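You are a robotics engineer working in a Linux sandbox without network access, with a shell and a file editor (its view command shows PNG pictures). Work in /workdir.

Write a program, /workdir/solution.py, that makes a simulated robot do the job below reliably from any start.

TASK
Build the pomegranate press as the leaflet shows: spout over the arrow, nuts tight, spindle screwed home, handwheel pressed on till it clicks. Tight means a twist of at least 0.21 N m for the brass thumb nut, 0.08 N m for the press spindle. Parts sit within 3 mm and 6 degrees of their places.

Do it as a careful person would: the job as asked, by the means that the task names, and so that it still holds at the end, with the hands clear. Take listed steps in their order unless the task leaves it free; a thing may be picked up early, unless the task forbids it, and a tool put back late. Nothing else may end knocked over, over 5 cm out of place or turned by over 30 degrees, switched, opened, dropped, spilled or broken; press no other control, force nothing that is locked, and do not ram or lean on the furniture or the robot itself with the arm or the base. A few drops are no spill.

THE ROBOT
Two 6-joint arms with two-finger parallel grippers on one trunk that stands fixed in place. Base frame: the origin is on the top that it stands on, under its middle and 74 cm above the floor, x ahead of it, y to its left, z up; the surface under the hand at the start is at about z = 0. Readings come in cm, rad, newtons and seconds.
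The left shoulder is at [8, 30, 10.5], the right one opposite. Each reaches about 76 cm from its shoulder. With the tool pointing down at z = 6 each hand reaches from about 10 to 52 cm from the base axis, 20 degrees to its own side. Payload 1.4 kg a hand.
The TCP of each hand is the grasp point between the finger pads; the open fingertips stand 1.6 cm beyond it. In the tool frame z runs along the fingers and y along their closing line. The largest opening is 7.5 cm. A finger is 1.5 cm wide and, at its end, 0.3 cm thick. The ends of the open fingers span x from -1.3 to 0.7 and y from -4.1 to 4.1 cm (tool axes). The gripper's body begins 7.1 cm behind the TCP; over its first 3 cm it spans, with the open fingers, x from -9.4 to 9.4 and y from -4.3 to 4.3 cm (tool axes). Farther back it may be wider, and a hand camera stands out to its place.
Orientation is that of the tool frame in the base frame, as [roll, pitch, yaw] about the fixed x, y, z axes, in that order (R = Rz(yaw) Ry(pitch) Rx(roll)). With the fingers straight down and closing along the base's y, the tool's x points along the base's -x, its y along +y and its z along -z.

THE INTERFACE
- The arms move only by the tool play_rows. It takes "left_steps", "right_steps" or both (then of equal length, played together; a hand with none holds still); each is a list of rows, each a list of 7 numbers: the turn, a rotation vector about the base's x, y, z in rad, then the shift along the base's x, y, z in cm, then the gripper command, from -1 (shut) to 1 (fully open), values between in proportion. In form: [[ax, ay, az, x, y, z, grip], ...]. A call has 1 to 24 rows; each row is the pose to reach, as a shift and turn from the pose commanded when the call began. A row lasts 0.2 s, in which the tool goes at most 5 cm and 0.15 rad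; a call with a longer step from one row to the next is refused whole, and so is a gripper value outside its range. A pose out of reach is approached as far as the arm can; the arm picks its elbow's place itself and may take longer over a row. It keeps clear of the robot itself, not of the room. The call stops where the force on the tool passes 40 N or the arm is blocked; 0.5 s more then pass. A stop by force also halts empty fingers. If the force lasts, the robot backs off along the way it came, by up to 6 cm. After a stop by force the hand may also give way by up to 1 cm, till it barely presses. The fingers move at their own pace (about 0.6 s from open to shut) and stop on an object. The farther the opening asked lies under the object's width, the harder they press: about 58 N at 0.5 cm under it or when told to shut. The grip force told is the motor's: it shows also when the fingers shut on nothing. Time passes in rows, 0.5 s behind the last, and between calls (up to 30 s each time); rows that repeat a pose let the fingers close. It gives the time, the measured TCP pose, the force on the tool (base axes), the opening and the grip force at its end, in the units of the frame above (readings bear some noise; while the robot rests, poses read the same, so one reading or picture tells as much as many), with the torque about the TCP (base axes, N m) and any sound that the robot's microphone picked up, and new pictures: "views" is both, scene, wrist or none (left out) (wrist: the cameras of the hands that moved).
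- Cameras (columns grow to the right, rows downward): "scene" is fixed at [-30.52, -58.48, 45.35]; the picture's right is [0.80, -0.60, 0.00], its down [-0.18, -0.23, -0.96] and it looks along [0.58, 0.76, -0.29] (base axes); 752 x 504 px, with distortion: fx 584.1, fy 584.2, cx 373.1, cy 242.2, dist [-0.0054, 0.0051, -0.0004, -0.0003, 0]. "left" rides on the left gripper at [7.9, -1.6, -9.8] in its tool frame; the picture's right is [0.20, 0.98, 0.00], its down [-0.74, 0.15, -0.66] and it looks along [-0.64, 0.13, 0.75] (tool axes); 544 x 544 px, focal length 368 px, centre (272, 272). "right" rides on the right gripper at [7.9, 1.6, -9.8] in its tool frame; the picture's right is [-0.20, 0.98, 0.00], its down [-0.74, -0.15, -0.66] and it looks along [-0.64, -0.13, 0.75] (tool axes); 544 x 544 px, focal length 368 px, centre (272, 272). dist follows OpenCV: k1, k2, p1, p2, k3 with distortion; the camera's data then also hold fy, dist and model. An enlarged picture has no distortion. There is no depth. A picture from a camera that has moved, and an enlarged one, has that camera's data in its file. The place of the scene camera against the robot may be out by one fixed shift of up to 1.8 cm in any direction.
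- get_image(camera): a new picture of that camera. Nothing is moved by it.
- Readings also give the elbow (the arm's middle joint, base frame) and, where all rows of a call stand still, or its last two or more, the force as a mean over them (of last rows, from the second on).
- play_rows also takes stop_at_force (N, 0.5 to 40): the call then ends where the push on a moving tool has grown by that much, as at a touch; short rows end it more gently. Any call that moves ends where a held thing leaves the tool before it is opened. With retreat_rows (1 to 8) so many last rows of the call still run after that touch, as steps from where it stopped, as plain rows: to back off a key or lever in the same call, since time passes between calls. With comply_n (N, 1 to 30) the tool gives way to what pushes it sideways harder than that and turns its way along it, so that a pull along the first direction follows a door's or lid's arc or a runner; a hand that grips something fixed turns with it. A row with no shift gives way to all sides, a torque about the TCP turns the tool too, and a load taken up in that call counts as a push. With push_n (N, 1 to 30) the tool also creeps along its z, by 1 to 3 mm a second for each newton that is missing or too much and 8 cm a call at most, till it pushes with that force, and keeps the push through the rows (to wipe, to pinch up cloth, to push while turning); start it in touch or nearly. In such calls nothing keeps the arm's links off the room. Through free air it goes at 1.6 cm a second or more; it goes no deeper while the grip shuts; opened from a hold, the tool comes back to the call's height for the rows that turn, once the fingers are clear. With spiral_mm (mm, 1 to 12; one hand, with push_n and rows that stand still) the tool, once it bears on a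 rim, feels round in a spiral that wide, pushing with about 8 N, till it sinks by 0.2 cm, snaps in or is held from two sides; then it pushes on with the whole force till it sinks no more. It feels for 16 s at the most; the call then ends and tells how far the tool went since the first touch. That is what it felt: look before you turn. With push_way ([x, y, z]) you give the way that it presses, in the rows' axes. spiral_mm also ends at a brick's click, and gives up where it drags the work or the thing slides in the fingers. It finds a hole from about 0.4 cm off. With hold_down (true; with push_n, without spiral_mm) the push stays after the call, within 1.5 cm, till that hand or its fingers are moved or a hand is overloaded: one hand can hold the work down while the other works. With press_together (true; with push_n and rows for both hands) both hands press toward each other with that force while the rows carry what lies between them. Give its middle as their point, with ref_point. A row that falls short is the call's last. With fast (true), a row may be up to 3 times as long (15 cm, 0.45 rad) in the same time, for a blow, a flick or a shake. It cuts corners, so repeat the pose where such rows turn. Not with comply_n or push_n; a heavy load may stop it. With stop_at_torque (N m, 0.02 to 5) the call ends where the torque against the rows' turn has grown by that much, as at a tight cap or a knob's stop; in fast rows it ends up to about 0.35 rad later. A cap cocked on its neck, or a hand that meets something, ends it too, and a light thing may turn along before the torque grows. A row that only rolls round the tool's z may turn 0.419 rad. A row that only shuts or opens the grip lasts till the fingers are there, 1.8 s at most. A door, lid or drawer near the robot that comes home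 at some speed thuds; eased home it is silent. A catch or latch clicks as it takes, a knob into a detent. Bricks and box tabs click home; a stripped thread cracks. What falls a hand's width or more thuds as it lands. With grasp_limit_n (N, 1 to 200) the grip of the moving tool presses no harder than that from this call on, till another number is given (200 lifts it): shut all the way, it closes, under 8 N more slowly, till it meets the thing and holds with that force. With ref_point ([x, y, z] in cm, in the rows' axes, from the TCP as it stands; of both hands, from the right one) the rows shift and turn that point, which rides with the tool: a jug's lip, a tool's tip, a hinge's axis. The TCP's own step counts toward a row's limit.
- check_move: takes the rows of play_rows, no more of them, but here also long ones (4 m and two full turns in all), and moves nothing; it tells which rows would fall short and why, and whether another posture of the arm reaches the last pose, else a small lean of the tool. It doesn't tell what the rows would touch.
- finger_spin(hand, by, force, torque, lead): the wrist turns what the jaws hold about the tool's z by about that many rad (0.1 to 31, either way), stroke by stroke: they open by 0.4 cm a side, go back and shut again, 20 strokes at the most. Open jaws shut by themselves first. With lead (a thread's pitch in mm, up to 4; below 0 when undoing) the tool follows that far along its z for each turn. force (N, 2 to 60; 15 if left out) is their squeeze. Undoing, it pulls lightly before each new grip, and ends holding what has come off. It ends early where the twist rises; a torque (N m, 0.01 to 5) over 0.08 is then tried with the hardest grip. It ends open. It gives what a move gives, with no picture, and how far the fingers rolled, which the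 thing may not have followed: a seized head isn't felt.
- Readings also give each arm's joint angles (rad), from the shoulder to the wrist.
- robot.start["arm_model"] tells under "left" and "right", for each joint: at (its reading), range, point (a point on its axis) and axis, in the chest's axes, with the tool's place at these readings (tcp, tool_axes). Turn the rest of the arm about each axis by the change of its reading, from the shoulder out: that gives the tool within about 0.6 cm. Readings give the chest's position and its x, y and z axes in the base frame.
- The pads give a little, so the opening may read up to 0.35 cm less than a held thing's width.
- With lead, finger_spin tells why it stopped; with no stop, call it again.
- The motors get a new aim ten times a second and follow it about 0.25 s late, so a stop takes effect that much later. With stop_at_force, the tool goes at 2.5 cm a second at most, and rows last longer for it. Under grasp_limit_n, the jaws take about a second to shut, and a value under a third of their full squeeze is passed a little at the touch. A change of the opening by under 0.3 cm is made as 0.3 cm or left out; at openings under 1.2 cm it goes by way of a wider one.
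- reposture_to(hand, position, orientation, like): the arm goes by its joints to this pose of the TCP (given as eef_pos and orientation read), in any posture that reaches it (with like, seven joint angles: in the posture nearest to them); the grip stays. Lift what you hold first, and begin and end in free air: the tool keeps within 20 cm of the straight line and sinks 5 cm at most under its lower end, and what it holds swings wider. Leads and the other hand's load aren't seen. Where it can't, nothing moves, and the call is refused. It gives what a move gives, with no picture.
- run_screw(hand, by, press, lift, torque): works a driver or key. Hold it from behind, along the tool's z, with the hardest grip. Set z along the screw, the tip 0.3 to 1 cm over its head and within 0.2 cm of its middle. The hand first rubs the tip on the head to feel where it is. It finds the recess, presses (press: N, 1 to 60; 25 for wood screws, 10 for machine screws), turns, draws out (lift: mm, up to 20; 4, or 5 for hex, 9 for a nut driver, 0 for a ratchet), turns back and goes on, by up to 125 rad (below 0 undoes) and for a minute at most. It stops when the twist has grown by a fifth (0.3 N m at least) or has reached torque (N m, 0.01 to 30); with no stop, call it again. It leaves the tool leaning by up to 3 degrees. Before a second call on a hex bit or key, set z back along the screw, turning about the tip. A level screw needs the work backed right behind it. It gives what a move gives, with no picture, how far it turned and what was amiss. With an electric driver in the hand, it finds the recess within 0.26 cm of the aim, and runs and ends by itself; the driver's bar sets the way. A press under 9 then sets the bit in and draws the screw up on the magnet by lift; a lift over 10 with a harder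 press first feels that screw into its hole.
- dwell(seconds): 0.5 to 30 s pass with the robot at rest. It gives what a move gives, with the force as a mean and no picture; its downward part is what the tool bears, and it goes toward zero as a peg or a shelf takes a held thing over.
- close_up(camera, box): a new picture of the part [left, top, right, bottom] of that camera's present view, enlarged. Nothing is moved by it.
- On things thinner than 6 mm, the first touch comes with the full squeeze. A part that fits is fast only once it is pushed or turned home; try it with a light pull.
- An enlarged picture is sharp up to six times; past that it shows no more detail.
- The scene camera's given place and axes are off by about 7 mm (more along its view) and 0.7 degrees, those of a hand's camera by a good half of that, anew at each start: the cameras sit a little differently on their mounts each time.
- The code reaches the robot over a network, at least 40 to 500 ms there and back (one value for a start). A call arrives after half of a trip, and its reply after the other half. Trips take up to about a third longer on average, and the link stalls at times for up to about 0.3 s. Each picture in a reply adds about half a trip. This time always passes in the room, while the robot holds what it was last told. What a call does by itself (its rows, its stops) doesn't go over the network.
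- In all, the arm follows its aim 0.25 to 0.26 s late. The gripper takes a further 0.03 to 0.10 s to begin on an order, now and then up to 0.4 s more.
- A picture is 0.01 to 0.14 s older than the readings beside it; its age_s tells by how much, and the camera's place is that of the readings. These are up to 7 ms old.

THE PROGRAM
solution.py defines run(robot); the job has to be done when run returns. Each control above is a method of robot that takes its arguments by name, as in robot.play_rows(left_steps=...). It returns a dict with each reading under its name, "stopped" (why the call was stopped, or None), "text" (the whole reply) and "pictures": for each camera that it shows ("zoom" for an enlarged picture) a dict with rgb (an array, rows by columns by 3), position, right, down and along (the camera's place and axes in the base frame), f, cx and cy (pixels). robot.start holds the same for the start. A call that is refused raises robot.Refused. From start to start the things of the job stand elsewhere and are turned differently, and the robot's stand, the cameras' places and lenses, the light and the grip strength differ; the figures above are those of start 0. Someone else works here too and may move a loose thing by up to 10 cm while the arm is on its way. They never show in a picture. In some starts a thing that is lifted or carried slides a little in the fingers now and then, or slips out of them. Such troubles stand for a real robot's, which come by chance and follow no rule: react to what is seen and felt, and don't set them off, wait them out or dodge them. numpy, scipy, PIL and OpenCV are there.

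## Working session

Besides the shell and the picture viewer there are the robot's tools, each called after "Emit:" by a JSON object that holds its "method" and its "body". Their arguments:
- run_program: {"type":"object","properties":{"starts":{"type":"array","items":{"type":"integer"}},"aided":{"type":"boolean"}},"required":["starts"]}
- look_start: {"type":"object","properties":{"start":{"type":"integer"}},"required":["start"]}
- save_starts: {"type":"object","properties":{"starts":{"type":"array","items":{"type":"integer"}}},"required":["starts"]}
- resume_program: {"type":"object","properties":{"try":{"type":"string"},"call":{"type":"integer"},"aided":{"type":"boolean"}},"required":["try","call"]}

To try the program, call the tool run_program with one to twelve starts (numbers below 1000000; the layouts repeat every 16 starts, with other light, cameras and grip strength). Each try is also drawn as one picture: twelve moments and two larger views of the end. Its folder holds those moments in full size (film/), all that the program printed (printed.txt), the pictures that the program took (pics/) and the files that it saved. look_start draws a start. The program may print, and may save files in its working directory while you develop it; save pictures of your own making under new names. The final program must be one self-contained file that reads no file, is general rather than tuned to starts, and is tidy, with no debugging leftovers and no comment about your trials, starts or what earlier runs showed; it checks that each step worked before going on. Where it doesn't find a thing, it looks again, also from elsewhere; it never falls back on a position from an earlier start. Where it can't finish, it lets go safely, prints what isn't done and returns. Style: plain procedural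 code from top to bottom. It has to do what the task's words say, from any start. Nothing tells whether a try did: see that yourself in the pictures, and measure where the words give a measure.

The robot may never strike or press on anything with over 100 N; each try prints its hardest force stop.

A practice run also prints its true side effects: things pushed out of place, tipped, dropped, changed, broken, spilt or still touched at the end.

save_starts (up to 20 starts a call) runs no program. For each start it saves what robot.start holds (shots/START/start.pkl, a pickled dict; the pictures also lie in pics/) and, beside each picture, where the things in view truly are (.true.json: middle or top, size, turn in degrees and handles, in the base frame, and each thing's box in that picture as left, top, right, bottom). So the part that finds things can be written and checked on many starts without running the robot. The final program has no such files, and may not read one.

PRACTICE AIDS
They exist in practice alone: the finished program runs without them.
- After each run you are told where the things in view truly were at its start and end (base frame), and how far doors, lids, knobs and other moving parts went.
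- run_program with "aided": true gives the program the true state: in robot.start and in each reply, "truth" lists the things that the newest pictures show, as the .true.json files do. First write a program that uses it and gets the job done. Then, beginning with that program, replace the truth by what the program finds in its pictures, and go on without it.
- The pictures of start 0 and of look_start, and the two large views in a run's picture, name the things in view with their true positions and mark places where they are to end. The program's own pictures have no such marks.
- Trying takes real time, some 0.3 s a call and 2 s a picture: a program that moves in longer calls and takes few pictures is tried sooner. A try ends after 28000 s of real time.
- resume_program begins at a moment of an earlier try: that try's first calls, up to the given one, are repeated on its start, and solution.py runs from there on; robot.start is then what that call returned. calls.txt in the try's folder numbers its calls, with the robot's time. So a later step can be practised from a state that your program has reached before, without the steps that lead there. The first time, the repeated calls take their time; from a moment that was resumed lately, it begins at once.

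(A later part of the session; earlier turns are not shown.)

```bash
cd /workdir; cat src/2_parts.py src/3_state.py
```

```text
# ---------------------------------------------------------------- the parts

ROUND = 24      # a round part looks the same after any turn; it is planned in this many steps
# Ranges of log(red / green), log(green / blue) and log(green) against the gripper's grey.
RED, BLACK = [(0.45, 1.5), (-0.3, 0.2), (-1.0, 0.7)], [(-0.17, 0.15), (-0.2, 0.15), (-1.1, 0.35)]
STEEL, BRASS = [(-0.35, 0.17), (-0.2, 0.15), (-0.1, 1.8)], [(0.0, 0.6), (0.75, 1.7), (-0.4, 1.8)]
OAK, PINE = [(0.1, 0.65), (0.18, 0.72), (-0.6, 0.9)], [(-0.02, 0.28), (0.1, 0.45), (0.15, 1.6)]


def kind_of(solids, colour, folds=1, two_ended=False, rests=(), perch=0.03, share=0.5):
    """A model with the turns about z that leave it alike (folds), the ways in which it can lie besides
    standing, how high it may perch on other things, and the share of its edges that a picture has to show."""
    balls = model_balls(solids) if colour else np.zeros((1, 4))
    middle = (balls[:, :3].min(0) + balls[:, :3].max(0)) / 2
    alike = turn(2, np.arange(folds) * 2 * np.pi / folds)
    if two_ended:
        alike = np.vstack([alike, alike @ shift(z=2 * middle[2]) @ DOWN])
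    return dict(solids=solids, colour=colour, folds=folds, alike=alike, rests=[np.eye(4), *rests], perch=perch,
                share=share, balls=balls, middle=middle, radius=(norm(balls[:, :3] - middle, axis=1) + balls[:, 3]).max())


def lying(height, tilt, along):
    """The pose of a part that is tipped over by tilt, with the point along its axis at this height."""
    return shift(z=height) @ turn(0, tilt * DEG) @ shift(z=-along)


def cut_out(half_x, half_y, corner, top, at):
    return slab(half_x, half_y, corner, top - 0.5, top, at=at, edges="c", solid=False, bevel=0)


def moved_by(solids, pose):
    return [dict(piece, at=pose @ piece["at"], middle=carry(pose, piece["middle"][None])[0]) for piece in solids]


POSTS = [shift(-9.2), shift(9.2)]
SLOTS = [turn(2, k * np.pi / 4) @ shift(y=4.4) for k in range(8)]
RACK_PLACES = [shift(x, y, 0.5) for x in (-6.75, -2.25, 2.25, 6.75) for y in (-2.4, 2.4)]
BLOCK_PLACES = [shift(0.6, y, 2.5) for y in (-2, 2)]
KINDS = {
    "base": kind_of([slab(11, 7.5, 2, 2.8, 4, bevel=0.15), slab(10.6, 7.1, 1.8, 0, 3, edges="")] + [piece for at in POSTS for piece in (
        disc(1.1, 3.9, 5.2, at=at, edges=""), disc(0.75, 5.2, 16, at=at, edges="ts"),
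        disc(0.4, 16, 19.6, at=at, edges="ts", bevel=0.1))], RED, 2),
    "pan": kind_of([disc(7, 0, 2.15, hole=6.72, edges="tbsT"), disc(6.9, 0, 0.3, edges=""),
                    disc(0.55, 7, 9.4, at=shift(z=0.85) @ turn(0, np.pi / 2), edges="ts")]
                   + [slab(0.4, 0.35, 0.05, 0, 1.4, at=at @ shift(y=1.9), edges="") for at in SLOTS[1::2]], STEEL),
    "floor": kind_of([disc(5.7, 0, 1.75, hole=3.35, edges="tbsT", bevel=0.08), disc(3.5, 0, 0.4, edges="")]
                     + [cut_out(1.48, 0.43, 0.02, 1.65, at) for at in SLOTS], BLACK, 8),
    "stave": kind_of([slab(1.45, 0.385, 0.06, 0, 7.5, bevel=0.06)], OAK, 2, True, [lying(0.39, 90, 3.75)], perch=0.1),
    "hoop": kind_of([disc(5.56, 0, 1.8, hole=5.25, bevel=0.08), disc(5.5, 1.45, 1.8, hole=4.07, edges="T")], STEEL, ROUND),
    "plunger": kind_of([disc(3.85, 0, 1.3, bevel=0.1), disc(1.1, 1.3, 8.27, edges="ts")], PINE, ROUND,
                       rests=[lying(2.6, 111.5, 3.8)]),
    "bar": kind_of([slab(10.9, 1.7, 1.56, 0, 1.57, bevel=0.1), cut_out(0.65, 0.65, 0.65, 1.57, shift())]
                   + [cut_out(0.49, 0.49, 0.49, 1.57, at) for at in POSTS], RED, 2),
    "washer": kind_of([disc(1.2, 0, 0.25, hole=0.43, edges="tbT")], STEEL, ROUND, True),
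    "nut": kind_of([disc(1.38, 0.64, 2, hole=0.4, edges="tbsT"), disc(0.96, 0, 0.66, hole=0.4, edges="bsB")], BRASS, ROUND,
                   rests=[lying(1.38, 90, 1.2), lying(0, 180, 2)], perch=0.1),
    "spindle": kind_of([disc(0.6, 0, 4.4, edges="bs", bevel=0.12), disc(1.4, 4.4, 6), disc(0.5, 6, 7, edges="ts", bevel=0.08)],
                       STEEL, ROUND, rests=[lying(1.2, 80, 3.7)], perch=0.1),
    "wheel": kind_of([disc(3.56, 0, 0.86, hole=2.63, edges="tbTB", bevel=0.42), disc(2.8, 0.2, 0.7, edges=""),
                      disc(1.2, 0, 2.36, edges="ts", bevel=0.3)], BLACK, ROUND),
    "rack": kind_of([slab(9.5, 4, 1.05, 0, 1.9)], PINE, 2),
    "block": kind_of([slab(8.5, 4, 0.6, 0, 1.72), cut_out(0.68, 0.68, 0.68, 1.72, shift(5.75))]
                     + [slab(2, 0.3, 0.05, -0.8, 0, at=at, edges="") for at in BLOCK_PLACES], PINE),
    # Seen from the base: the leaflet behind it, the wall, and the other kit's housing and leaflet.
    "room": kind_of([slab(24, 15, 0.1, -3, 0, at=shift(y=21) @ turn(0, 63 * DEG) @ shift(y=15), edges=""),
                     slab(22, 15, 0.1, -3, 0, at=shift(64, 21) @ turn(0, 63 * DEG) @ shift(y=15), edges=""),
                     slab(110, 3, 0.1, 0, 70, at=shift(10, 42), edges=""),
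                     slab(8, 10, 1.2, 0, 10.5, at=shift(51, 13.5), edges="")], None),
}
for holder, part, places, colour in (("rack", "stave", RACK_PLACES, OAK), ("block", "washer", BLOCK_PLACES, PINE)):
    KINDS["full " + holder] = kind_of(KINDS[holder]["solids"] + [piece for place in places for piece in moved_by(
        KINDS[part]["solids"], place)], colour, KINDS[holder]["folds"])


def pinches(places, width, pitches, depths, free=35):
    """Ways to grip a part: rows of tool pose in the part's frame, width between the pads, and cost.

    At each place the pads close along y.  The tool is pitched about that line, at little cost up to free
    degrees, and the place lies depth beyond the TCP.
    """
    return [(place @ turn(1, -pitch * DEG) @ DOWN @ shift(0.35 - 0.3 * depth, 0, -depth), width,
             0.25 * (pitch / free) ** 2 + 1.2 * (depth - depths[0]) + cost)
            for place, cost in places for pitch in pitches for depth in depths]


def round_the_wall(radius, height, angles):
    return [(turn(2, angle * DEG) @ shift(0, radius, height) @ turn(2, flip), 0) for angle in angles for flip in (0, np.pi)]


SLIGHT, STEEP, ALL_ROUND = range(-30, 31, 10), range(-40, 71, 10), range(-150, 151, 10)
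GRASPS = {
    "pan": pinches(round_the_wall(6.86, 1.5, range(0, 360, 15)), 0.35, range(-45, 46, 15), (0.6, 0.9), 20),
    "floor": pinches(round_the_wall(4.5, 1.25, (0, 22.5)), 2.45, range(-40, 41, 10), (0.9, 1.15), 20),
    "stave": pinches([(shift(z=6.8), 0)], 0.77, STEEP, (0.5, 0.8, 1.1), 25)
             + pinches([(shift(z=6.5) @ turn(2, np.pi / 2), 1.5)], 2.9, ALL_ROUND, (0.8, 1.3), 70),
    "hoop": pinches(round_the_wall(4.78, 1.55, (0,)), 1.6, range(-40, 41, 10), (0.3, 0.6), 20),
    "plunger": pinches([(shift(z=z), 0) for z in (7.2, 6.2, 5.2)], 2.2, range(-110, 111, 10), (0.3, 0.8)),
    "bar": pinches([(shift(x, 0, 0.95), (x / 2.5) ** 2) for x in range(-6, 7)], 3.4, range(-60, 61, 10), (0.65, 0.9), 50),
    "washer": pinches([(shift(z=0.125), 0)], 2.4, STEEP, (1.0, 1.2, 1.35)),
    "nut": pinches([(shift(z=1.35), 0)], 2.76, ALL_ROUND, (0.6, 0.9), 50),
    "spindle": pinches([(shift(z=5.2), 0)], 2.8, ALL_ROUND, (0.5, 0.9), 50),
    "wheel": pinches([(shift(z=1.75), 0)], 2.4, STEEP, (0.85, 1.05, 1.25)),
}


# ---------------------------------------------------------------- what is known

WORLD = {}      # the robot, the filter's covariance and a few settings
ARMS = {}       # readings, commands and calibration of each arm
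THINGS = []     # what has been found, each with its pose
WOBBLE = np.repeat([0.25 * DEG, 0.13], 3)       # the part of the hand's error that changes with posture


class Trouble(Exception):
    """A step has not worked."""


def add_states(spread):
    """Gives the filter further unknowns; returns where they begin."""
    count = len(WORLD["cov"])
    WORLD["cov"] = np.pad(WORLD["cov"], (0, len(spread)))
    WORLD["cov"][count:, count:] = np.diag(np.square(spread))
    return count


def begin(robot):
    WORLD.update(robot=robot, cov=np.zeros((0, 0)), random=np.random.default_rng(0), keep_out=[], spots=[], decoys=[])
    THINGS.clear()
    for side in SIDES:
        # Unknowns of an arm: joint offsets, wobble of the hand, place of the camera.
        first = add_states(np.r_[np.array([1.2, 1.2, 1.2, 2.5, 2.5, 3.0]) * DEG, WOBBLE, [0.4 * DEG] * 3, 0.3, 0.3, 0.5])
        read = read_pose(robot.start, side)
        ARMS[side] = dict(first=first, offsets=np.zeros(6), wobble=np.zeros(6), mount=MOUNT[side], load=None,
                          joints=inverse(side, read), seen_at=inverse(side, read), command=read, grip=7.5, opening=7.5,
                          slack=np.full(6, 0.33 * DEG), bias=np.zeros(6), way=np.zeros(6), views=view_bank(side),
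                          origin=robot.start["pictures"][side]["position"] - (read @ MOUNT[side])[:3, 3])


def read_pose(reply, side):
    pose = shift(*reply[side + "_eef_pos"])
    pose[:3, :3] = Rotation.from_euler("xyz", reply[side + "_orientation"]).as_matrix()
    return pose


def tool_at(side, joints=None):
    """Where the tool truly is at these joint readings (the present ones if none are given)."""
    arm = ARMS[side]
    return forward(side, (arm["joints"] if joints is None else joints) + arm["offsets"]) @ twist(arm["wobble"])


def joints_for(side, tool):
    """The joint readings at which the tool truly has this pose."""
    return inverse(side, tool @ inv(twist(ARMS[side]["wobble"]))) - ARMS[side]["offsets"]


def pose_of(thing):
    """A held thing's pose is kept in the tool frame, any other in the base frame."""
    return tool_at(thing["hand"]) @ thing["pose"] if thing["hand"] else thing["pose"]


def middle_of(kind, pose):
    return carry(pose, KINDS[kind]["middle"][None])[0]


def spread_of(pose, tilt, spin, flat, tall):
    """Covariance of a pose in its own frame, from spreads along the axes of its parent frame."""
    axes = np.kron(np.eye(2), pose[:3, :3])
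    return axes.T @ np.diag(np.square([tilt * DEG, tilt * DEG, spin * DEG, flat, flat, tall])) @ axes


def set_pose(thing, pose, cov, hand=None):
    """Starts a thing's pose afresh."""
    own = slice(thing["first"], thing["first"] + 6)
    WORLD["cov"][own] = WORLD["cov"][:, own] = 0
    thing.update(pose=pose, hand=hand, lost=False)
    loosen(thing, cov)


def loosen(thing, cov):
    """Makes a thing's pose less certain; the spin of a round thing is no unknown."""
    own, free = slice(thing["first"], thing["first"] + 6), np.ones(6)
    free[2] = KINDS[thing["kind"]]["folds"] != ROUND
    WORLD["cov"][own, own] += cov * np.outer(free, free)


def add_thing(kind, pose, cov):
    THINGS.append(dict(kind=kind, first=add_states(np.zeros(6)), placed=False))
    set_pose(THINGS[-1], pose, cov)
    return THINGS[-1]


def tie(thing, pose, rates, hand=None):
    """Gives a thing a pose whose error follows the filter's other unknowns at these rates."""
    own, shared = slice(thing["first"], thing["first"] + 6), rates @ WORLD["cov"]
    shared[:, own] = shared @ rates.T
    WORLD["cov"][own], WORLD["cov"][:, own] = shared, shared.T
    thing.update(pose=pose, hand=hand)


def attach(anchor, kind, offset, spreads):
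    """Adds a thing that lies at this offset from another, give or take the spreads."""
    thing = add_thing(kind, np.eye(4), np.zeros((6, 6)))
    tie(thing, anchor["pose"] @ offset, adjoint(inv(offset)) @ own_rates(anchor["first"]))
    loosen(thing, spread_of(thing["pose"], *spreads))
    return thing


def own_rates(first):
    return np.eye(len(WORLD["cov"]))[first:first + 6]


def things_of(kind):
    return [thing for thing in THINGS if thing["kind"] == kind and not thing["lost"]]


def obstacles(ignore=()):
    """The solids and poses of the robot's body and of all known things that stand about."""
    return [(ROBOT_BODY, np.eye(4))] + [(KINDS[thing["kind"]]["solids"], thing["pose"]) for thing in THINGS
                                        if not (thing["hand"] or thing["lost"] or any(thing is other for other in ignore))]
```

```bash
cd /workdir; cat src/4_vision.py
```

```text
# ---------------------------------------------------------------- edges in pictures

def project(shot, points):
    """Pixels of points that are given in the camera's frame."""
    return points[..., :2] * (shot["f"] / points[..., 2:].clip(1)) + shot["centre"]


def edge_geometry(shot, view, edges):
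    """Pixels and normals of edge samples, and how the pixels move with a twist of the model."""
    points = carry(view, edges[:, :3])
    depth = points[:, 2:].clip(1)
    rates = (view[:2, :3] - (points[:, :2] / depth)[:, :, None] * view[2, :3]) * (shot["f"] / depth)[:, :, None]
    normals = unit(np.einsum("nij,nj->ni", rates, edges[:, 3:6]))[:, ::-1] * [1, -1]
    return project(shot, points), normals, np.concatenate([np.cross(edges[:, None, :3], rates), rates], 2)


def edge_maps(shot, blur):
    """For twelve directions, how surely an edge runs near each pixel; a low middle value where nothing is seen."""
    maps = shot["maps"]
    if not maps:
        level = cv2.blur(shot["image"][..., :1], (7, 7))[..., None] + 25
        across, down = (cv2.Sobel(shot["image"], -1, *order, scale=0.125) / level for order in ((1, 0), (0, 1)))
        xx, yy, xy = (across * across).sum(2), (down * down).sum(2), (across * down).sum(2)
        power = np.array([(xx - yy) * float(np.cos(angle)) + xy * float(2 * np.sin(angle)) - (xx + yy) / 2
                          for angle in np.arange(12) * np.pi / 6]).clip(0)
        maps["raw"] = power / (power + 0.025 ** 2) * shot["open"]
    if blur not in maps:
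        kernel = cv2.getStructuringElement(cv2.MORPH_ELLIPSE, (blur | 1, blur | 1))
        maps[blur] = np.array([np.where(shot["open"], cv2.GaussianBlur(cv2.dilate(one, kernel), (0, 0), blur / 2), 0.3)
                               for one in maps["raw"]])
    return maps[blur]


def edge_score(shot, pixels, normals, weights, blur):
    """How well each set of pixels lies on edges with these normals."""
    maps = edge_maps(shot, blur)
    bins = np.rint(np.arctan2(normals[:, 1], normals[:, 0]) * 12 / np.pi).astype(np.int32) % 12
    pixels = (pixels + 0.5).astype(np.int32).clip(0, len(maps[0]) - 1)
    return maps.ravel()[(bins * len(maps[0]) + pixels[..., 1]) * len(maps[0]) + pixels[..., 0]] @ (weights / weights.sum())


def nearest_edges(shot, pixels, normals, reach):
    """How far along each normal the nearest clear edge lies, and its contrast."""
    ways = np.arange(-reach - 1, reach + 1.01, 0.5)
    line = pixels[:, None] + ways[:, None] * normals[:, None]
    colours = sum(cv2.remap(shot["image"], (line + aside * normals[:, None, ::-1] * [1, -1]).astype(np.float32), None,
                            cv2.INTER_LINEAR, borderMode=cv2.BORDER_REPLICATE) for aside in (-1.5, 0, 1.5)) / 3
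    slope = norm(colours[:, 2:] - colours[:, :-2], axis=2) / (colours[..., 0].mean(1, keepdims=True) + 25)
    before, middle, after = slope[:, :-2], slope[:, 1:-1], slope[:, 2:]
    peaks = middle * ((middle >= before) & (middle > after))
    best = np.arange(len(pixels)), np.argmax(np.sqrt(peaks) * np.exp(-0.5 * np.square(ways[2:-2] / (0.6 * reach))), 1)
    bend = np.minimum(before[best] - 2 * middle[best] + after[best], -1e-6)
    return ways[2:-2][best[1]] + 0.25 * ((before[best] - after[best]) / bend).clip(-1, 1), peaks[best]


def search_pose(shot, view, edges, root):
    """Tries many twists of a model (root times unit normal numbers) and narrows down on the best one."""
    edges = edges[np.linspace(0, len(edges) - 1, min(len(edges), 160)).astype(int)]
    pixels, normals, motion = edge_geometry(shot, view, edges)
    _, sizes, ways = np.linalg.svd((motion @ root).reshape(-1, 6) / np.sqrt(len(edges)), full_matrices=False)
    if sizes[0] < 1.0:
        return np.zeros(6)
    sizes, ways, random = sizes[sizes > 0.25], ways[sizes > 0.25], WORLD["random"]
    motion = (motion @ root @ ways.T).reshape(-1, len(sizes)).astype(np.float32)
    tries = random.normal(0, 1.2, (int(np.clip(100 * sizes[0] * sizes[:3].mean(), 500, 5000)), len(sizes)))
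    for blur in [blur for blur in (8, 8, 4, 4, 2, 2, 1, 1) if blur <= max(2, 1.5 * sizes[0])]:
        moved = pixels.astype(np.float32) + (tries.astype(np.float32) @ motion.T).reshape(len(tries), -1, 2)
        scores = edge_score(shot, moved, normals, edges[:, 6], blur) - 0.005 * np.square(tries).sum(1)
        best = tries[np.argsort(-scores)[:max(12, len(tries) // 40)]]
        tries = np.vstack([best, best.repeat(20, 0) + random.normal(0, np.minimum(0.6 * blur / sizes, 0.7), (20 * len(best), len(sizes)))])
    return tries[0] @ ways


def match(shot, view, cov, edges_from):
    """Fits a model's edges to a picture.

    view carries the model into the camera's frame and cov is the covariance of
    that pose.  Gives the twist found, the edges' information on it, the share
    of the edges that were there, and their number; None if too little is in view.
    """
    edges = edges_from(view)
    if edges[:, 6].sum() < 10:
        return None
    values, vectors = np.linalg.eigh(cov)
    root = vectors * np.sqrt(values.clip(0))
    guess = search_pose(shot, view, edges, root)
    for stage, reach in enumerate((3.5, 3, 2, 2, 2)):
        moved = view @ twist(root @ guess)
        edges = edges_from(moved) if stage == 0 and guess.any() else edges
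        if edges[:, 6].sum() < 10:
            return None
        pixels, normals, motion = edge_geometry(shot, moved, edges)
        offsets, contrast = nearest_edges(shot, pixels, normals, reach)
        rates = np.einsum("ni,nij->nj", normals, motion)
        weights = edges[:, 6] * np.square((contrast / 0.06).clip(0, 1) / (1 + np.square(offsets / (0.35 * reach)))) / 0.6 ** 2
        information = rates.T * weights @ rates
        pull = rates.T @ (weights * offsets) + information @ root @ guess
        guess = np.linalg.solve(np.eye(6) + root.T @ information @ root, root.T @ pull)
    there = (contrast / 0.035).clip(0, 1) ** 2 * (np.abs(offsets) < 1.0)
    return dict(twist=root @ guess, information=information, pull=pull, surprise=norm(guess), pixels=pixels,
                share=there @ edges[:, 6] / edges[:, 6].sum(), count=edges[:, 6].sum(), there=there)


# ---------------------------------------------------------------- the filter

def camera_of(shot):
    return tool_at(shot["side"], shot["joints"]) @ ARMS[shot["side"]]["mount"]


def take_shot(side):
    """Takes a picture with a hand's camera.  The hand's wobble fades with the way gone since the last one."""
    arm, picture = ARMS[side], WORLD["robot"].get_image(camera=side)["pictures"][side]
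    place = shift(*(picture["position"] - arm["origin"]))
    place[:3, :3] = Rotation.from_matrix(np.transpose([picture[key] for key in ("right", "down", "along")])).as_matrix()
    joints = inverse(side, place @ inv(MOUNT[side]))
    arm["joints"] = joints if joint_room(joints) > -0.5 else arm["joints"]
    kept, own = np.exp(-(norm(arm["joints"] - arm["seen_at"]) / 0.8) ** 1.5 - 0.01), slice(arm["first"] + 6, arm["first"] + 12)
    arm.update(wobble=arm["wobble"] * kept, seen_at=arm["joints"])
    WORLD["cov"][own] *= kept
    WORLD["cov"][:, own] *= kept
    WORLD["cov"][own, own] += np.diag((1 - kept ** 2) * WOBBLE ** 2)
    colours = cv2.GaussianBlur(picture["rgb"].astype(np.float32), (0, 0), 0.7)
    shot = dict(side=side, joints=arm["joints"], opening=arm["opening"], f=picture["f"], maps={}, colours=colours,
                centre=np.array([picture["cx"], picture["cy"]]) - 0.5, open=np.ones(colours.shape[:2], bool),
                image=cv2.transform(colours, np.array([[1 / 3, 1 / 3, 1 / 3], [2, -2, 0], [0, 1.5, -1.5]])))
    if arm["opening"] > 7.4 and not arm["load"] and arm.setdefault("finger_fits", 0) < 6:
        fit_fingers(shot)
    grid = np.stack(np.meshgrid(*[np.arange(1.5, len(colours), 4)] * 2), -1).reshape(-1, 2)
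    rays = carry(arm["mount"], np.c_[(grid - shot["centre"]) / shot["f"], np.ones(len(grid))] * 30)
    covered = hidden_by_hand(arm["opening"], arm["mount"][:3, 3], rays).reshape(len(colours) // 4, -1).repeat(4, 0).repeat(4, 1)
    shot.update(open=np.pad(~covered[2:-2, 2:-2], 2), maps={}, grey=np.log(np.median(colours[covered], 0) + 5))
    for thing in THINGS:
        if not thing["hand"] and thing["kind"] not in ("base", "room"):
            loosen(thing, spread_of(thing["pose"], 0, 0.1, 0.01, 0))
    return shot


def hand_rates(side, joints):
    """The tool's twist in its own frame for each of the filter's unknowns."""
    arm, rates = ARMS[side], np.zeros((6, len(WORLD["cov"])))
    rates[:, arm["first"]:arm["first"] + 12] = np.c_[tool_jacobian(side, joints + arm["offsets"]), np.eye(6)]
    return rates


def view_rates(shot, thing):
    """A thing's twist against the camera for each of the filter's unknowns."""
    side, pose = shot["side"], pose_of(thing)
    rates = own_rates(thing["first"]) - adjoint(inv(pose) @ camera_of(shot)) @ own_rates(ARMS[side]["first"] + 12)
    rates -= adjoint(inv(pose) @ tool_at(side, shot["joints"])) @ hand_rates(side, shot["joints"])
    if thing["hand"]:
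        rates += adjoint(inv(thing["pose"])) @ hand_rates(thing["hand"], ARMS[thing["hand"]]["joints"])
    return rates


def update(rates, information, pull, blur=0.015):
    """Takes a measurement of a twist into the filter; blur (cm) stands for what the models miss."""
    damping = inv(np.eye(6) + information @ np.diag(np.repeat([blur / 10, blur], 3) ** 2))
    information, pull, cov = damping @ information, damping @ pull, WORLD["cov"]
    gain = cov @ rates.T @ inv(np.eye(6) + information @ rates @ cov @ rates.T)
    change, cov = gain @ pull, cov - gain @ information @ rates @ cov
    WORLD["cov"] = (cov + cov.T) / 2
    for arm in ARMS.values():
        offsets, wobble, mount = change[arm["first"]:arm["first"] + 18].reshape(3, 6)
        arm.update(offsets=arm["offsets"] + offsets, wobble=arm["wobble"] + wobble, mount=arm["mount"] @ twist(mount))
    for thing in THINGS:
        thing["pose"] = thing["pose"] @ twist(change[thing["first"]:thing["first"] + 6])


def fit_fingers(shot):
    """Finds the camera's place on the hand from the outline of the open fingers."""
    arm, edges = ARMS[shot["side"]], finger_edges()
    rates = -adjoint(arm["mount"]) @ own_rates(arm["first"] + 12)
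    fit = match(shot, inv(arm["mount"]), rates @ WORLD["cov"] @ rates.T, lambda view: edges)
    note("fingers", shot["side"], fit["share"], fit["surprise"])  #DBG
    if fit["share"] > 0.7:
        update(rates, fit["information"], fit["pull"])
        arm["finger_fits"] += 1


def seen_by(shot, points, skip=None, in_hand=False):
    """Which points (camera frame) lie in the picture with no finger and no known thing before them."""
    camera, pixels = camera_of(shot), project(shot, points)
    seen = (pixels > 4).all(1) & (pixels < len(shot["image"]) - 5).all(1) & (points[:, 2] > 3)
    mount = ARMS[shot["side"]]["mount"]
    seen[seen] = ~hidden_by_hand(shot["opening"], mount[:3, 3], carry(mount, points[seen]))
    for other in THINGS:
        if other is not skip and not other["lost"] and seen.any():
            frame, kind = inv(pose_of(other)) @ camera, KINDS[other["kind"]]
            middle = carry(inv(frame), kind["middle"][None])[0]
            if other["kind"] == "room" or norm(np.cross(unit(points[seen]), middle), axis=1).min() < kind["radius"] + 0.2:
                seen[seen] = ~hidden_by(kind["solids"], frame[:3, 3], carry(frame, points[seen]), 0.08)
    return seen


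def edges_in_view(shot, kind, view, skip=None):
    middle = carry(view, KINDS[kind]["middle"][None])[0]
    if np.abs(middle[:2]).max() > 0.75 * middle[2] + 1.3 * KINDS[kind]["radius"]:
        return np.zeros((0, 7))
    step = min(5.5 * norm(middle) / shot["f"], KINDS[kind]["radius"] / 7)
    edges = model_edges(KINDS[kind]["solids"], inv(view)[:3, 3], step)
    return edges[seen_by(shot, carry(view, edges[:, :3]), skip)]


def colour_fits(shot, kind, view, skip=None):
    """Whether a model's pixels have its colour, judged against the grey of the gripper."""
    points = carry(view, KINDS[kind]["balls"][:, :3])
    points = points * (1 - 0.7 / norm(points, axis=1, keepdims=True))
    columns, rows = np.rint(project(shot, points[seen_by(shot, points, skip)])).astype(int).T
    if len(rows) == 0:
        return False
    red, green, blue = (np.log(shot["colours"][rows, columns] + 5) - shot["grey"]).T
    colour = np.median([red - green, green - blue, green], axis=1)
    WORLD["colour"] = colour  #DBG
    low, high = np.transpose(KINDS[kind]["colour"])
    return (colour > low).all() and (colour < high).all()


def fit_thing(shot, thing, extra=0):
    """Fits one thing and, if it is there, takes it into the filter.  None if it is out of view.

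    extra is a covariance by which it may have moved unseen.
    """
    rates, view = view_rates(shot, thing), inv(camera_of(shot)) @ pose_of(thing)
    free = np.array([1, 1, KINDS[thing["kind"]]["folds"] != ROUND, 1, 1, 1])
    cov = rates @ WORLD["cov"] @ rates.T + extra * np.outer(free, free)
    fit = match(shot, view, cov, lambda view: edges_in_view(shot, thing["kind"], view, thing))
    if fit is None:
        return None
    there = fit["share"] > KINDS[thing["kind"]]["share"] + 3 / fit["count"] and fit["surprise"] < 5.5
    if there and np.trace(cov[3:, 3:]) > 0.5:
        there = colour_fits(shot, thing["kind"], view @ twist(fit["twist"]), thing)
    shot.setdefault("fits", []).append((thing["kind"], there, fit))  #DBG
    if there:
        loosen(thing, extra * np.ones((6, 6)))
        update(rates, fit["information"], fit["pull"])
    if there or fit["count"] > 30:
        thing["misses"] = 0 if there else thing.get("misses", 0) + 1
    return there


def observe(side, focus=None, extra=0):
    """Takes a picture and fits all that it shows, the surest things first.

    The shot tells whether the thing in focus, which may have moved by extra, was there.
    """
    shot = take_shot(side)
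    others = [thing for thing in THINGS if thing is not focus and not thing["lost"] and thing["kind"] != "room"
              and thing["hand"] in (None, side)]
    for thing in sorted(others, key=lambda thing: (thing["kind"] != "base", -KINDS[thing["kind"]]["radius"])):
        fit_thing(shot, thing)
    shot["there"] = focus and fit_thing(shot, focus, extra)
    show(shot)  #DBG
    return shot


# ---------------------------------------------------------------- finding things

def candidates(shot, kind, rest, around, within):
    """Poses in which a kind of thing, resting in this way, would explain edges of the picture; the best first."""
    camera, model, found = inv(camera_of(shot)), KINDS[kind], [np.zeros((0, 5))]
    folds = model["folds"] if abs(rest[2, 2]) > 0.99 else 1
    cells = np.stack(np.meshgrid(np.arange(-10, 75, 9.0), np.arange(-65, 110, 9.0), 0.0), -1).reshape(-1, 3)
    local = carry(camera, cells + [0, 0, model["middle"][2] / 2])
    cells = cells[(np.abs(local[:, :2]).max(1) < 0.74 * local[:, 2] + 4) & (local[:, 1] < 0.45 * local[:, 2] + 4)
                  & (norm(local, axis=1) < 62) & (norm(cells[:, :2] - around[:2], axis=1) < within + 6)]
    from_above = model_edges(model["solids"], inv(rest) @ [0.01, 0.02, 60, 1] @ np.eye(4, 3), model["radius"] / 6)
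    for cell in cells:
        pixel = norm(carry(camera, cell[None])) / shot["f"]
        blur = 8 if model["radius"] / pixel > 45 else 4
        ways = np.arange(-4.5, 4.5, 0.85 * blur * pixel)
        moves = np.stack(np.meshgrid(ways, ways, 0.0), -1).reshape(-1, 3)
        steps = (moves @ camera[:3, :3].T).astype(np.float32)
        turns = 1 if folds == ROUND or kind == "pan" else int(2 * np.pi / folds * model["radius"] / pixel / (1.5 * blur)) + 1
        yaws, scores = np.arange(turns) * 2 * np.pi / folds / turns, []
        for view in camera @ shift(*cell) @ turn(2, yaws) @ rest:
            edges = model_edges(model["solids"], inv(view)[:3, 3], model["radius"] / 6) if turns == 1 else from_above
            points, normals = carry(view, edges[:, :3]).astype(np.float32), edge_geometry(shot, view, edges)[1]
            scores.append(edge_score(shot, project(shot, points + steps[:, None]), normals, edges[:, 6], blur))
        found.append(np.c_[cell + moves, np.max(scores, 0), yaws[np.argmax(scores, 0)]][np.max(scores, 0) > 0.4])
    found, poses = np.vstack(found), []
    while len(found) and len(poses) < 40:
        x, y, _, _, yaw = found[np.argmax(found[:, 3])]
        poses.append(shift(x, y) @ turn(2, yaw) @ rest)
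        found = found[norm(found[:, :2] - [x, y], axis=1) > 1.3]
    return poses


def could_lie(kind, pose):
    """Whether a thing in this pose would rest on something, and not inside the robot or a known thing."""
    balls = KINDS[kind]["balls"]
    centres = carry(pose, balls[:, :3])[:, None]
    gaps = np.min([gaps_to(solids, at, centres, np.zeros(1)) for solids, at in obstacles()], 0)
    return (gaps < 0).mean() < 0.15 and (np.minimum(gaps, centres[:, 0, 2]) - balls[:, 3]).min() < 0.45


def best_yaw(shot, kind, pose):
    """Turns a pose about the upright through its origin to where the picture shows most of its edges."""
    poses = shift(*pose[:3, 3]) @ turn(2, np.arange(0, 360, 4 if kind == "pan" else 180) * DEG) @ shift(*-pose[:3, 3]) @ pose
    scores = []
    for view in inv(camera_of(shot)) @ poses:
        edges = model_edges(KINDS[kind]["solids"], inv(view)[:3, 3], 0.4)
        scores.append(edge_score(shot, *edge_geometry(shot, view, edges)[:2], edges[:, 6], 2))
    return poses[np.argmax(scores)]


def try_pose(shot, thing, pose):
    """Fits a thing near a guessed pose.  Gives the merit of the fit, the pose found and the fit."""
    kind, model = thing["kind"], KINDS[thing["kind"]]
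    set_pose(thing, pose, spread_of(pose, 1.5 if abs(pose[2, 2]) < 0.99 else 0, 30, 5, model["perch"]))
    thing["lost"] = True
    rates, view = view_rates(shot, thing), inv(camera_of(shot)) @ pose
    cov = rates @ WORLD["cov"] @ rates.T
    drift = np.vstack([np.cross(np.eye(3), model["middle"]), np.eye(3)])
    sight = np.cross(unit(inv(view)[:3, 3] - model["middle"]), drift).T
    pinned = np.vstack([sight / 0.4, np.r_[pose[2, :3], 0, 0, 0] * model["radius"] / 0.6])
    cov = cov - cov @ pinned.T @ inv(np.eye(4) + pinned @ cov @ pinned.T) @ pinned @ cov
    fit = match(shot, view, cov, lambda view: edges_in_view(shot, kind, view))
    if not fit or not colour_fits(shot, kind, view @ twist(fit["twist"])) or not could_lie(kind, pose @ twist(fit["twist"])):
        return 0, pose, fit
    whole = model_edges(model["solids"], inv(view)[:3, 3], min(5.5 * norm(view[:3, 3]) / shot["f"], model["radius"] / 7))
    merit = fit["share"] - 0.4 * max(0, 0.8 - fit["count"] / whole[:, 6].sum()) - 2 / fit["count"] - 0.003 * fit["surprise"] ** 2
    CANDS.append((len(LOG), kind, pose @ twist(fit["twist"]), merit, fit["share"], fit["count"], WORLD["colour"]))  #DBG
    return merit, pose, fit


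def detect(shot, thing, rests, around=np.zeros(2), within=200):
    """Looks for a lost thing in a picture; tells whether it is found."""
    kind, camera, tried = thing["kind"], inv(camera_of(shot)), [(0, None, None)]
    for rest in rests:
        poses = [pose for pose in candidates(shot, kind, rest, around, within) if colour_fits(shot, kind, camera @ pose)
                 and not any(name == kind and norm(place - middle_of(kind, pose)) < 2.5 for name, place in WORLD["decoys"])]
        tried += [try_pose(shot, thing, pose) for pose in poses[:4]]
    merit, pose, fit = max(tried, key=lambda one: one[0])
    if merit > 0.4 and KINDS[kind]["folds"] == 1:
        again = try_pose(shot, thing, best_yaw(shot, kind, pose @ twist(fit["twist"])))
        merit, pose, fit = max([(merit, pose, fit), again], key=lambda one: one[0])
    note("detect", kind, merit, pose is not None and pose[:3, 3]) if merit > 0.5 else None  #DBG
    if merit < KINDS[kind]["share"] + 0.13:
        return False
    set_pose(thing, pose, spread_of(pose, 1.5 if abs(pose[2, 2]) < 0.99 else 0, 30, 5, KINDS[kind]["perch"]))
    update(view_rates(shot, thing), fit["information"], fit["pull"])
    shot.setdefault("fits", []).append((kind, True, fit))  #DBG
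    show(shot)  #DBG
    return True
```

```bash
cd /workdir; cat src/5_motion.py src/6_survey.py
```

```text
# ---------------------------------------------------------------- keeping clear

ARM_BALLS = np.array([[0, 0, 0, 5, 4.6], [0, 0, 0, 13, 4.0], [0, 0, 0, 20, 4.0], [1, 0, 0, 0, 5.2], [1, 6, 0, 6, 4.2],
                      [1, 12, 0, 6, 3.4], [1, 18, 0, 6, 3.4], [2, 0, 0, 0, 4.4], [2, 0, 0, -4.5, 4.4]])   # link, centre, radius
ROBOT_BODY = [disc(5.5, 0, 80)] + [disc(5.5, 0, 11, at=shift(6, 30 * sign)) for sign in SIDES.values()]


def arm_balls(side, joints, opening, load=None):
    """Centres and radii of balls that fill the arm, the hand and its load (kind, pose in the hand)."""
    frames, balls = links(side, joints + ARMS[side]["offsets"]), hand_balls(side, round(opening, 1))
    if load:
        lining = KINDS[load[0]]["balls"]
        balls = np.vstack([balls, np.c_[carry(load[1], lining[:, :3]), lining[:, 3]]])
    centres = [carry(frames[int(ball[0])], ball[None, 1:4]) for ball in ARM_BALLS]
    centres.append(carry(frames[-1] @ twist(ARMS[side]["wobble"]), balls[:, :3]))
    return np.concatenate(centres, -2), np.r_[ARM_BALLS[:, 4], balls[:, 3]]


def load_of(side):
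    thing = ARMS[side]["load"]
    return thing and (thing["kind"], thing["pose"])


def gaps_to(solids, pose, centres, radii):
    """The least gap from each set of balls to a model; exact up to 3 cm."""
    gaps = np.full(len(centres), 3.0)
    pieces = [piece for piece in solids if piece["solid"]]
    reach = max(norm(piece["middle"]) + piece["radius"] for piece in pieces) + 3 + radii
    rows, balls = np.nonzero(np.square(centres - pose[:3, 3]).sum(-1) < reach ** 2)
    for piece in pieces if len(rows) else ():
        points = carry(inv(pose @ piece["at"]), centres[rows, balls])
        near = (np.abs(points[:, :2]) - piece["half"]).max(1) < 3 + radii[balls]
        np.minimum.at(gaps, rows[near], slab_distance(piece, points[near]) - radii[balls[near]])
    return gaps


def clearance(side, joints, opening, load=None, ignore=(), others=True):
    """The least gap from the arm to the table, the things and the robot, for each row of joint readings."""
    centres, radii = arm_balls(side, np.atleast_2d(joints), opening, load)
    hand = slice(len(ARM_BALLS), None)
    gaps = [(centres[..., 2] - radii).min(1)]
    gaps += [(norm(centres[:, hand] - centres[:, k, None], axis=2) - radii[hand]).min(1) - radii[k] for k in range(3)]
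    gaps += [gaps_to([piece], np.eye(4), centres[:, hand], radii[hand]) for piece in WORLD["keep_out"]]
    gaps += [gaps_to(solids, pose, centres[:, 1:], radii[1:]) for solids, pose in obstacles(ignore)]
    if others:
        other = other_side(side)
        theirs, sizes = arm_balls(other, ARMS[other]["joints"], 7.5, load_of(other))
        big, mine = sizes > 0.9, radii > 0.5
        apart = norm(centres[:, mine, None] - theirs[big], axis=3) - radii[mine, None] - sizes[big]
        gaps.append(apart.min((1, 2)) - 2)
    return np.min(gaps, 0).clip(max=3)


def other_side(side):
    return "right" if side == "left" else "left"


def leg_is_free(side, begin, end, terminals):
    """Whether a joint move keeps well clear; less is asked near the terminals (place, gap, height)."""
    arm = ARMS[side]
    rough = arm_balls(side, np.linspace(begin, end, 6), arm["opening"], load_of(side))[0]
    path = np.linspace(begin, end, int(norm(np.diff(rough, axis=0), axis=2).max(1).sum() / 1.2) + 3)
    tools = tool_at(side, path)
    away = [norm(tools[:, :3, 3] - place, axis=1) for place, _, _ in terminals]
    gap = np.min([min(1.8, gap - 0.15) + 0.12 * far for (_, gap, _), far in zip(terminals, away)], 0).clip(max=2)
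    height = np.min([place[2] - 1 + 0.5 * far for (place, _, _), far in zip(terminals, away)], 0).clip(max=13)
    return ((tools[:, 2, 3] > height).all() and (joint_room(inverse(side, forward(side, path))) > -0.01).all()
            and (clearance(side, path, arm["opening"], load_of(side)) > gap).all())


def route(side, goal):
    """Joint waypoints from here to the goal, on a random road map; None if there is no way."""
    arm, random = ARMS[side], WORLD["random"]
    ends = np.array([arm["joints"], goal])
    tools = tool_at(side, ends)
    terminals = list(zip(tools[:, :3, 3], clearance(side, ends, arm["opening"], load_of(side)), ends))
    if leg_is_free(side, *ends, terminals):
        return ends
    for count in (150, 500):
        mix = random.uniform(-0.3, 1.3, (count, 1)).clip(0, 1)
        nodes = ends[0] + mix * (ends[1] - ends[0]) + random.uniform(0, 1, (count, 1)) * (
            random.normal(0, [0.25, 0.25, 0.2, 0.2, 0.2, 0.3], (count, 6)) - [0, 0.25, 0.3, 0, 0, 0])
        nodes[:, 3] = nodes[:, 3].clip(max=JOINT_HIGH[3] - 0.05)
        lifted = shift(z=np.array([[2.0], [4], [7], [11], [15]])) @ tools
        nodes = np.vstack([nodes, joints_for(side, lifted).reshape(-1, 6)])
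        nodes = nodes[joint_room(nodes) > 0.03]
        gaps = clearance(side, nodes, arm["opening"], load_of(side))
        nodes = np.vstack([ends, nodes[gaps > min(2, terminals[0][1], terminals[1][1])]])
        cost = norm((nodes[:, None] - nodes) * [1.5, 1.5, 1.2, 0.8, 0.6, 0.4], axis=2) ** 1.15 + 0.25
        checked = set()
        for _ in range(count // 2):
            before, chain = dijkstra(cost, indices=0, return_predecessors=True)[1], [1]
            while chain[0] > 0:
                chain.insert(0, before[chain[0]])
            if chain[0] < 0:
                break
            for a, b in zip(chain, chain[1:]):
                if (a, b) not in checked and not leg_is_free(side, nodes[a], nodes[b], terminals):
                    cost[a, b] = cost[b, a] = 0
                    node = a if a > 1 else b
                    cost[node] *= 1.1
                    break
                checked.add((a, b))
            else:
                return nodes[chain]
    return None


# ---------------------------------------------------------------- moving

def take_readings(reply):
    for side, arm in ARMS.items():
        joints = inverse(side, read_pose(reply, side))
        arm["joints"] = joints if joint_room(joints) > -0.5 else np.delete(reply[side + "_joint angles"], 2)
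        arm["opening"] = max(reply[side + "_gripper_width"], 0.0)
    return reply


def play(side, path, grip=None, **options):
    """Plays joint readings as rows.  The aim leads each joint by the slack that its friction leaves."""
    arm, last, aims = ARMS[side], ARMS[side]["joints"], [ARMS[side]["command"]]
    arm["grip"] = arm["grip"] if grip is None else float(np.clip(grip, 0, 7.5))
    for joints in path:
        arm["way"], last = (arm["way"] + (joints - last) / (0.07 * DEG)).clip(-1, 1), joints
        start, step = aims[-1], untwist(inv(aims[-1]) @ forward(side, joints + arm["bias"] + arm["slack"] * arm["way"]))
        count = int(max(norm(step[:3]) / 0.148, norm(step[3:]) / 4.8)) + 1
        aims += [start @ twist(step * (k + 1) / count) for k in range(count)]
    for first in range(1, len(aims), 24):
        reply = send_rows(side, aims[first:first + 24], **options)
        if reply["stopped"]:
            break
    return reply


def send_rows(side, aims, **options):
    arm = ARMS[side]
    rows = [[*untwist(aim @ inv(arm["command"]))[:3].tolist(), *(aim - arm["command"])[:3, 3].tolist(),
             arm["grip"] / 3.75 - 1] for aim in aims]
    reply = take_readings(WORLD["robot"].play_rows(**{side + "_steps": rows}, **options))
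    arm["command"] = forward(side, arm["joints"]) if reply["stopped"] else aims[-1]
    arm["astray"] = arm.get("astray") or bool(reply["stopped"])
    return reply


def set_grip(side, opening, **options):
    """Moves the fingers alone; returns the opening that they end at."""
    ARMS[side]["grip"] = float(np.clip(opening, 0, 7.5))
    send_rows(side, [ARMS[side]["command"]] * 3, **options)
    return ARMS[side]["opening"]


def resync(side):
    """After a stop the commanded pose is unknown; an absolute move on the spot makes it known again."""
    arm = ARMS[side]
    aim = forward(side, arm["joints"])
    take_readings(WORLD["robot"].reposture_to(
        hand=side, position=aim[:3, 3].tolist(), orientation=Rotation.from_matrix(aim[:3, :3]).as_euler("xyz").tolist(),
        like=np.insert(arm["joints"], 2, 0).tolist()))
    arm.update(command=aim, astray=False, bias=np.zeros(6))


def paced(side, path, pace):
    """Rows along a fine joint path, at most pace cm apart, easing in and out."""
    steps = untwist(inv(forward(side, path[:-1])) @ forward(side, path[1:]))
    effort = np.max([norm(steps[:, :3], axis=1) / 0.135, norm(steps[:, 3:], axis=1) / pace,
                     np.abs(np.diff(path, axis=0)).max(1) / 0.17], 0)
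    effort = np.r_[0, np.cumsum(effort + 1e-9)]
    count = int(effort[-1]) + 1 + min(3, int(effort[-1] * 1.5))
    speed = np.minimum(np.minimum(np.arange(count) + 1, (np.arange(count)[::-1] + 0.6) * 0.8), 2.0)
    marks = np.cumsum(speed) / speed.sum() * effort[-1]
    return np.transpose([np.interp(marks, effort, joint) for joint in path.T])


def learn_slack(side, joints):
    """Learns from where a move through free air has ended."""
    arm = ARMS[side]
    miss = (joints - arm["joints"]).clip(-DEG, DEG)
    arm["slack"] = (arm["slack"] + 0.1 * miss * arm["way"]).clip(0.05 * DEG, 1.2 * DEG)
    arm["bias"] = (arm["bias"] + 0.7 * miss).clip(-3 * DEG, 3 * DEG)


def straight(side, tool):
    """The joint readings along the straight way to a pose."""
    start = tool_at(side)
    step = untwist(inv(start) @ tool)
    path = joints_for(side, start @ np.array([twist(step * part) for part in np.linspace(0, 1, 13)]))
    if joint_room(path).min() < -0.03:
        raise Trouble("a straight move is out of reach")
    return path


def glide(side, tool, pace=1.2, touch=False, grip=None):
    """Moves the tool straight to a pose; touch says that it may meet something."""
    path = straight(side, tool)
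    if play(side, paced(side, path, pace), grip)["stopped"] and not touch:
        raise Trouble("the arm was stopped on its way")
    if not touch:
        learn_slack(side, path[-1])


def settle(side, tool, within=0.06, point=(0, 0, 0), pace=1.2):
    """Moves to a pose in free air and corrects till the point (tool frame) is that near."""
    for _ in range(5):
        glide(side, tool, pace)
        if norm(((tool_at(side) - tool) @ [*point, 1])[:3]) < within:
            break


def travel(side, goal, grip=None):
    """Goes to these joint readings by a free way; the fingers narrow at its start or widen at its end."""
    arm = ARMS[side]
    if arm.get("astray"):
        resync(side)
    if grip is not None and grip < arm["grip"] - 0.3:
        set_grip(side, grip)
    waypoints = route(side, goal)
    if waypoints is None and make_room(other_side(side)):
        waypoints = route(side, goal)
    if waypoints is None:
        raise Trouble("the arm finds no free way")
    arm["bias"] *= 0.4
    rows = np.vstack([paced(side, np.linspace(a, b, 15), 4.0) for a, b in zip(waypoints, waypoints[1:])])
    if play(side, rows)["stopped"]:
        raise Trouble("the arm was stopped on its way")
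    learn_slack(side, goal)
    if grip is not None and abs(grip - arm["grip"]) > 0.3:
        set_grip(side, grip)


def pointing(x, y, z, yaw=0.0, pitch=0.0):
    """A tool pose: fingers down, turned by yaw, their tips leaning away from the camera by pitch."""
    return shift(x, y, z) @ turn(2, yaw * DEG) @ turn(1, -pitch * DEG) @ DOWN


def make_room(side):
    """Parks an arm high up on its own side; tells whether it has moved."""
    goal = np.array([-0.55 if side == "right" else -0.3, -0.6, 1.5, 1.25, np.pi / 2, 0])
    waypoints = route(side, goal) if norm(ARMS[side]["joints"] - goal) > 0.2 else None
    if waypoints is not None:
        travel(side, goal)
    return waypoints is not None


def view_bank(side):
    """Many postures with the hand's camera looking down on the table."""
    random = WORLD["random"]
    joints = random.uniform([-1.7, -0.9, 0.5, 0, 0.65, -1.95], [1.7, 1.0, 2.3, 1, 2.5, 1.95], (90000, 6))
    joints[:, 3] = random.uniform(-0.2, 1.2, len(joints)) + np.pi - joints[:, 1] - joints[:, 2]
    joints = joints[joint_room(joints) > 0.05]
    tools = forward(side, joints)
    usable = (tools[:, 2, 3] > 8) & (tools[:, 0, 3] > 5) & (joint_room(inverse(side, tools)) > 0)
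    return joints[usable], inv(tools[usable] @ MOUNT[side])


def aim_camera(side, place, distance, slant=0.0, avoid=None):
    """Brings the hand's camera to where it sees a place above the fingers, from about this far and slant.

    avoid is a direction from the place that the camera should not look from.
    """
    joints, cameras = ARMS[side]["views"]
    local = cameras[:, :3, :3] @ place + cameras[:, :3, 3]
    back = -np.einsum("nji,nj->ni", cameras[:, :3, :3], unit(local))
    picture = local[:, :2] / local[:, 2:].clip(0.1)
    cost = (np.square((picture - [0, -0.36]) / [0.22, 0.12]).sum(1) + np.square(np.log(norm(local, axis=1) / distance) / 0.2)
            + np.square((np.arccos(back[:, 2]) - slant * DEG) / (18 * DEG)) + 0.8 * norm(joints - ARMS[side]["joints"], axis=1))
    if avoid is not None:
        cost += 8 * np.exp(-np.square(norm(back - avoid, axis=1) / 0.35))
    best = joints[[index for index in np.argsort(cost)[:400] if cost[index] < 16]]
    if not len(best):
        return False
    for goal in best[clearance(side, best, 7.5, load_of(side), others=False) > 2][:4]:
        if route(side, goal) is not None or make_room(other_side(side)) and route(side, goal) is not None:
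            travel(side, goal, 7.5)
            return True
    return False


# ---------------------------------------------------------------- the survey

PARTS = ["full rack", "bar", "pan", "floor", "hoop", "full block", "plunger", "wheel", "nut", "nut", "spindle"]


def look_at(place, distance, slant=0.0, avoid=None):
    """Takes a picture of a place with the better placed hand; None if neither gets a view."""
    for side in sorted(SIDES, key=lambda side: norm(place[:2] - [6, 30 * SIDES[side]]) - 14 * SIDES[side]):
        if aim_camera(side, place, distance, slant, avoid):
            return observe(side)
    return None


def rests_of(kind, dropped=False):
    """The ways in which a kind of thing may lie, on the table or on top of other things."""
    rests = KINDS[kind]["rests"][kind == "spindle":]
    heights = (0, 1.75, 4.0, 4.3, 6.05) if dropped else (0, 1.75) if kind in ("nut", "spindle") else (0,)
    return [shift(z=height) @ rest for height in heights for rest in rests]


def inspect(thing, within=4.0, rests=None):
    """Finds a thing afresh from near by, about where it was thought to be; tells whether it is there."""
    kind, avoid = thing["kind"], None
    place, shape = middle_of(kind, thing["pose"]), moved_by(KINDS[kind]["solids"], thing["pose"])
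    distance = max(23 + 1.2 * KINDS[kind]["radius"], 15 + 2 * within)
    thing["lost"], WORLD["keep_out"] = True, WORLD["keep_out"] + shape
    try:
        for slant in (10, 25, 0):
            shot = look_at(place, distance, slant, avoid)
            if shot and detect(shot, thing, rests or rests_of(kind), place, within):
                return True
            avoid = unit(camera_of(shot)[:3, 3] - place) if shot else None
    finally:
        del WORLD["keep_out"][-len(shape):]
    return False


def search(things, places, distance, slant=0.0, dropped=False):
    """Looks at one place after another till all the lost things are found; a find counts after a second look."""
    for place in places:
        if not any(thing["lost"] for thing in things):
            break
        shot = look_at(np.r_[place[:2], 0.0], distance, slant)
        found = [thing for thing in things if shot and thing["lost"] and detect(shot, thing, rests_of(thing["kind"], dropped))]
        for thing in found:
            place = middle_of(thing["kind"], thing["pose"])
            if not inspect(thing, rests=rests_of(thing["kind"], dropped)):
                WORLD["decoys"].append((thing["kind"], place))
    return not any(thing["lost"] for thing in things)


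def missing(kind):
    thing = add_thing(kind, np.eye(4), np.zeros((6, 6)))
    thing["lost"] = True
    return thing


def round_the_base(across, ahead):
    """Places on the table in rows before and behind the base, as one winding way."""
    places = [(x, y, 0) for k, y in enumerate(ahead) for x in across[::1 - 2 * (k % 2)]]
    return [place for place in carry(things_of("base")[0]["pose"], np.array(places, float))
            if min(norm(place[:2] - [6, 30 * sign]) for sign in SIDES.values()) > 10]


def find_base():
    """Finds the base and turns its frame so that -y is its front, where the arrow is."""
    base = missing("base")
    WORLD["keep_out"] = [slab(45, 130, 1, -5, 20, at=shift(50)), slab(10, 130, 1, -5, 30, at=shift(68))]
    if not search([base], [(x, y) for x in (35, 22, 48) for y in (25, 5, 50, -15, -40)], 44):
        raise Trouble("the base of the press is not to be found")
    if base["pose"][0, 1] < 0:
        tie(base, base["pose"] @ turn(2, np.pi), adjoint(turn(2, np.pi)) @ own_rates(base["first"]))
    attach(base, "room", np.eye(4), (0, 0, 0, 0))
    WORLD["keep_out"] = [slab(45, 130, 1, -5, 10, at=shift(50))]
    return base


def survey():
    """Lifts the hands and finds all the parts."""
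    for side, sign in SIDES.items():
        take_shot(side)
        glide(side, pointing(36, 29.5 * sign, 29, 0, 32), 3.0)
        resync(side)
    make_room("right")
    base = find_base()
    parts = [missing(kind) for kind in PARTS]
    search(parts, round_the_base((22, -26), (16,)) + round_the_base((-24, 26), (-10,)), 42)
    for ahead, slant in (((24, 8, -12), 0), ((30, 16, 2, -14), 20)):
        search(parts, round_the_base((38, 24, 8, -10, -24, -38), ahead), 32, slant)
    for holder, part, places, spreads in (("rack", "stave", RACK_PLACES, (1, 1, 0.06, 0.03)),
                                          ("block", "washer", BLOCK_PLACES, (0.5, 0, 0.1, 0.03))):
        for thing in things_of("full " + holder):
            thing["kind"] = holder
            for place in places:
                attach(thing, part, place, spreads)
    WORLD["keep_out"] = []
    return base
```

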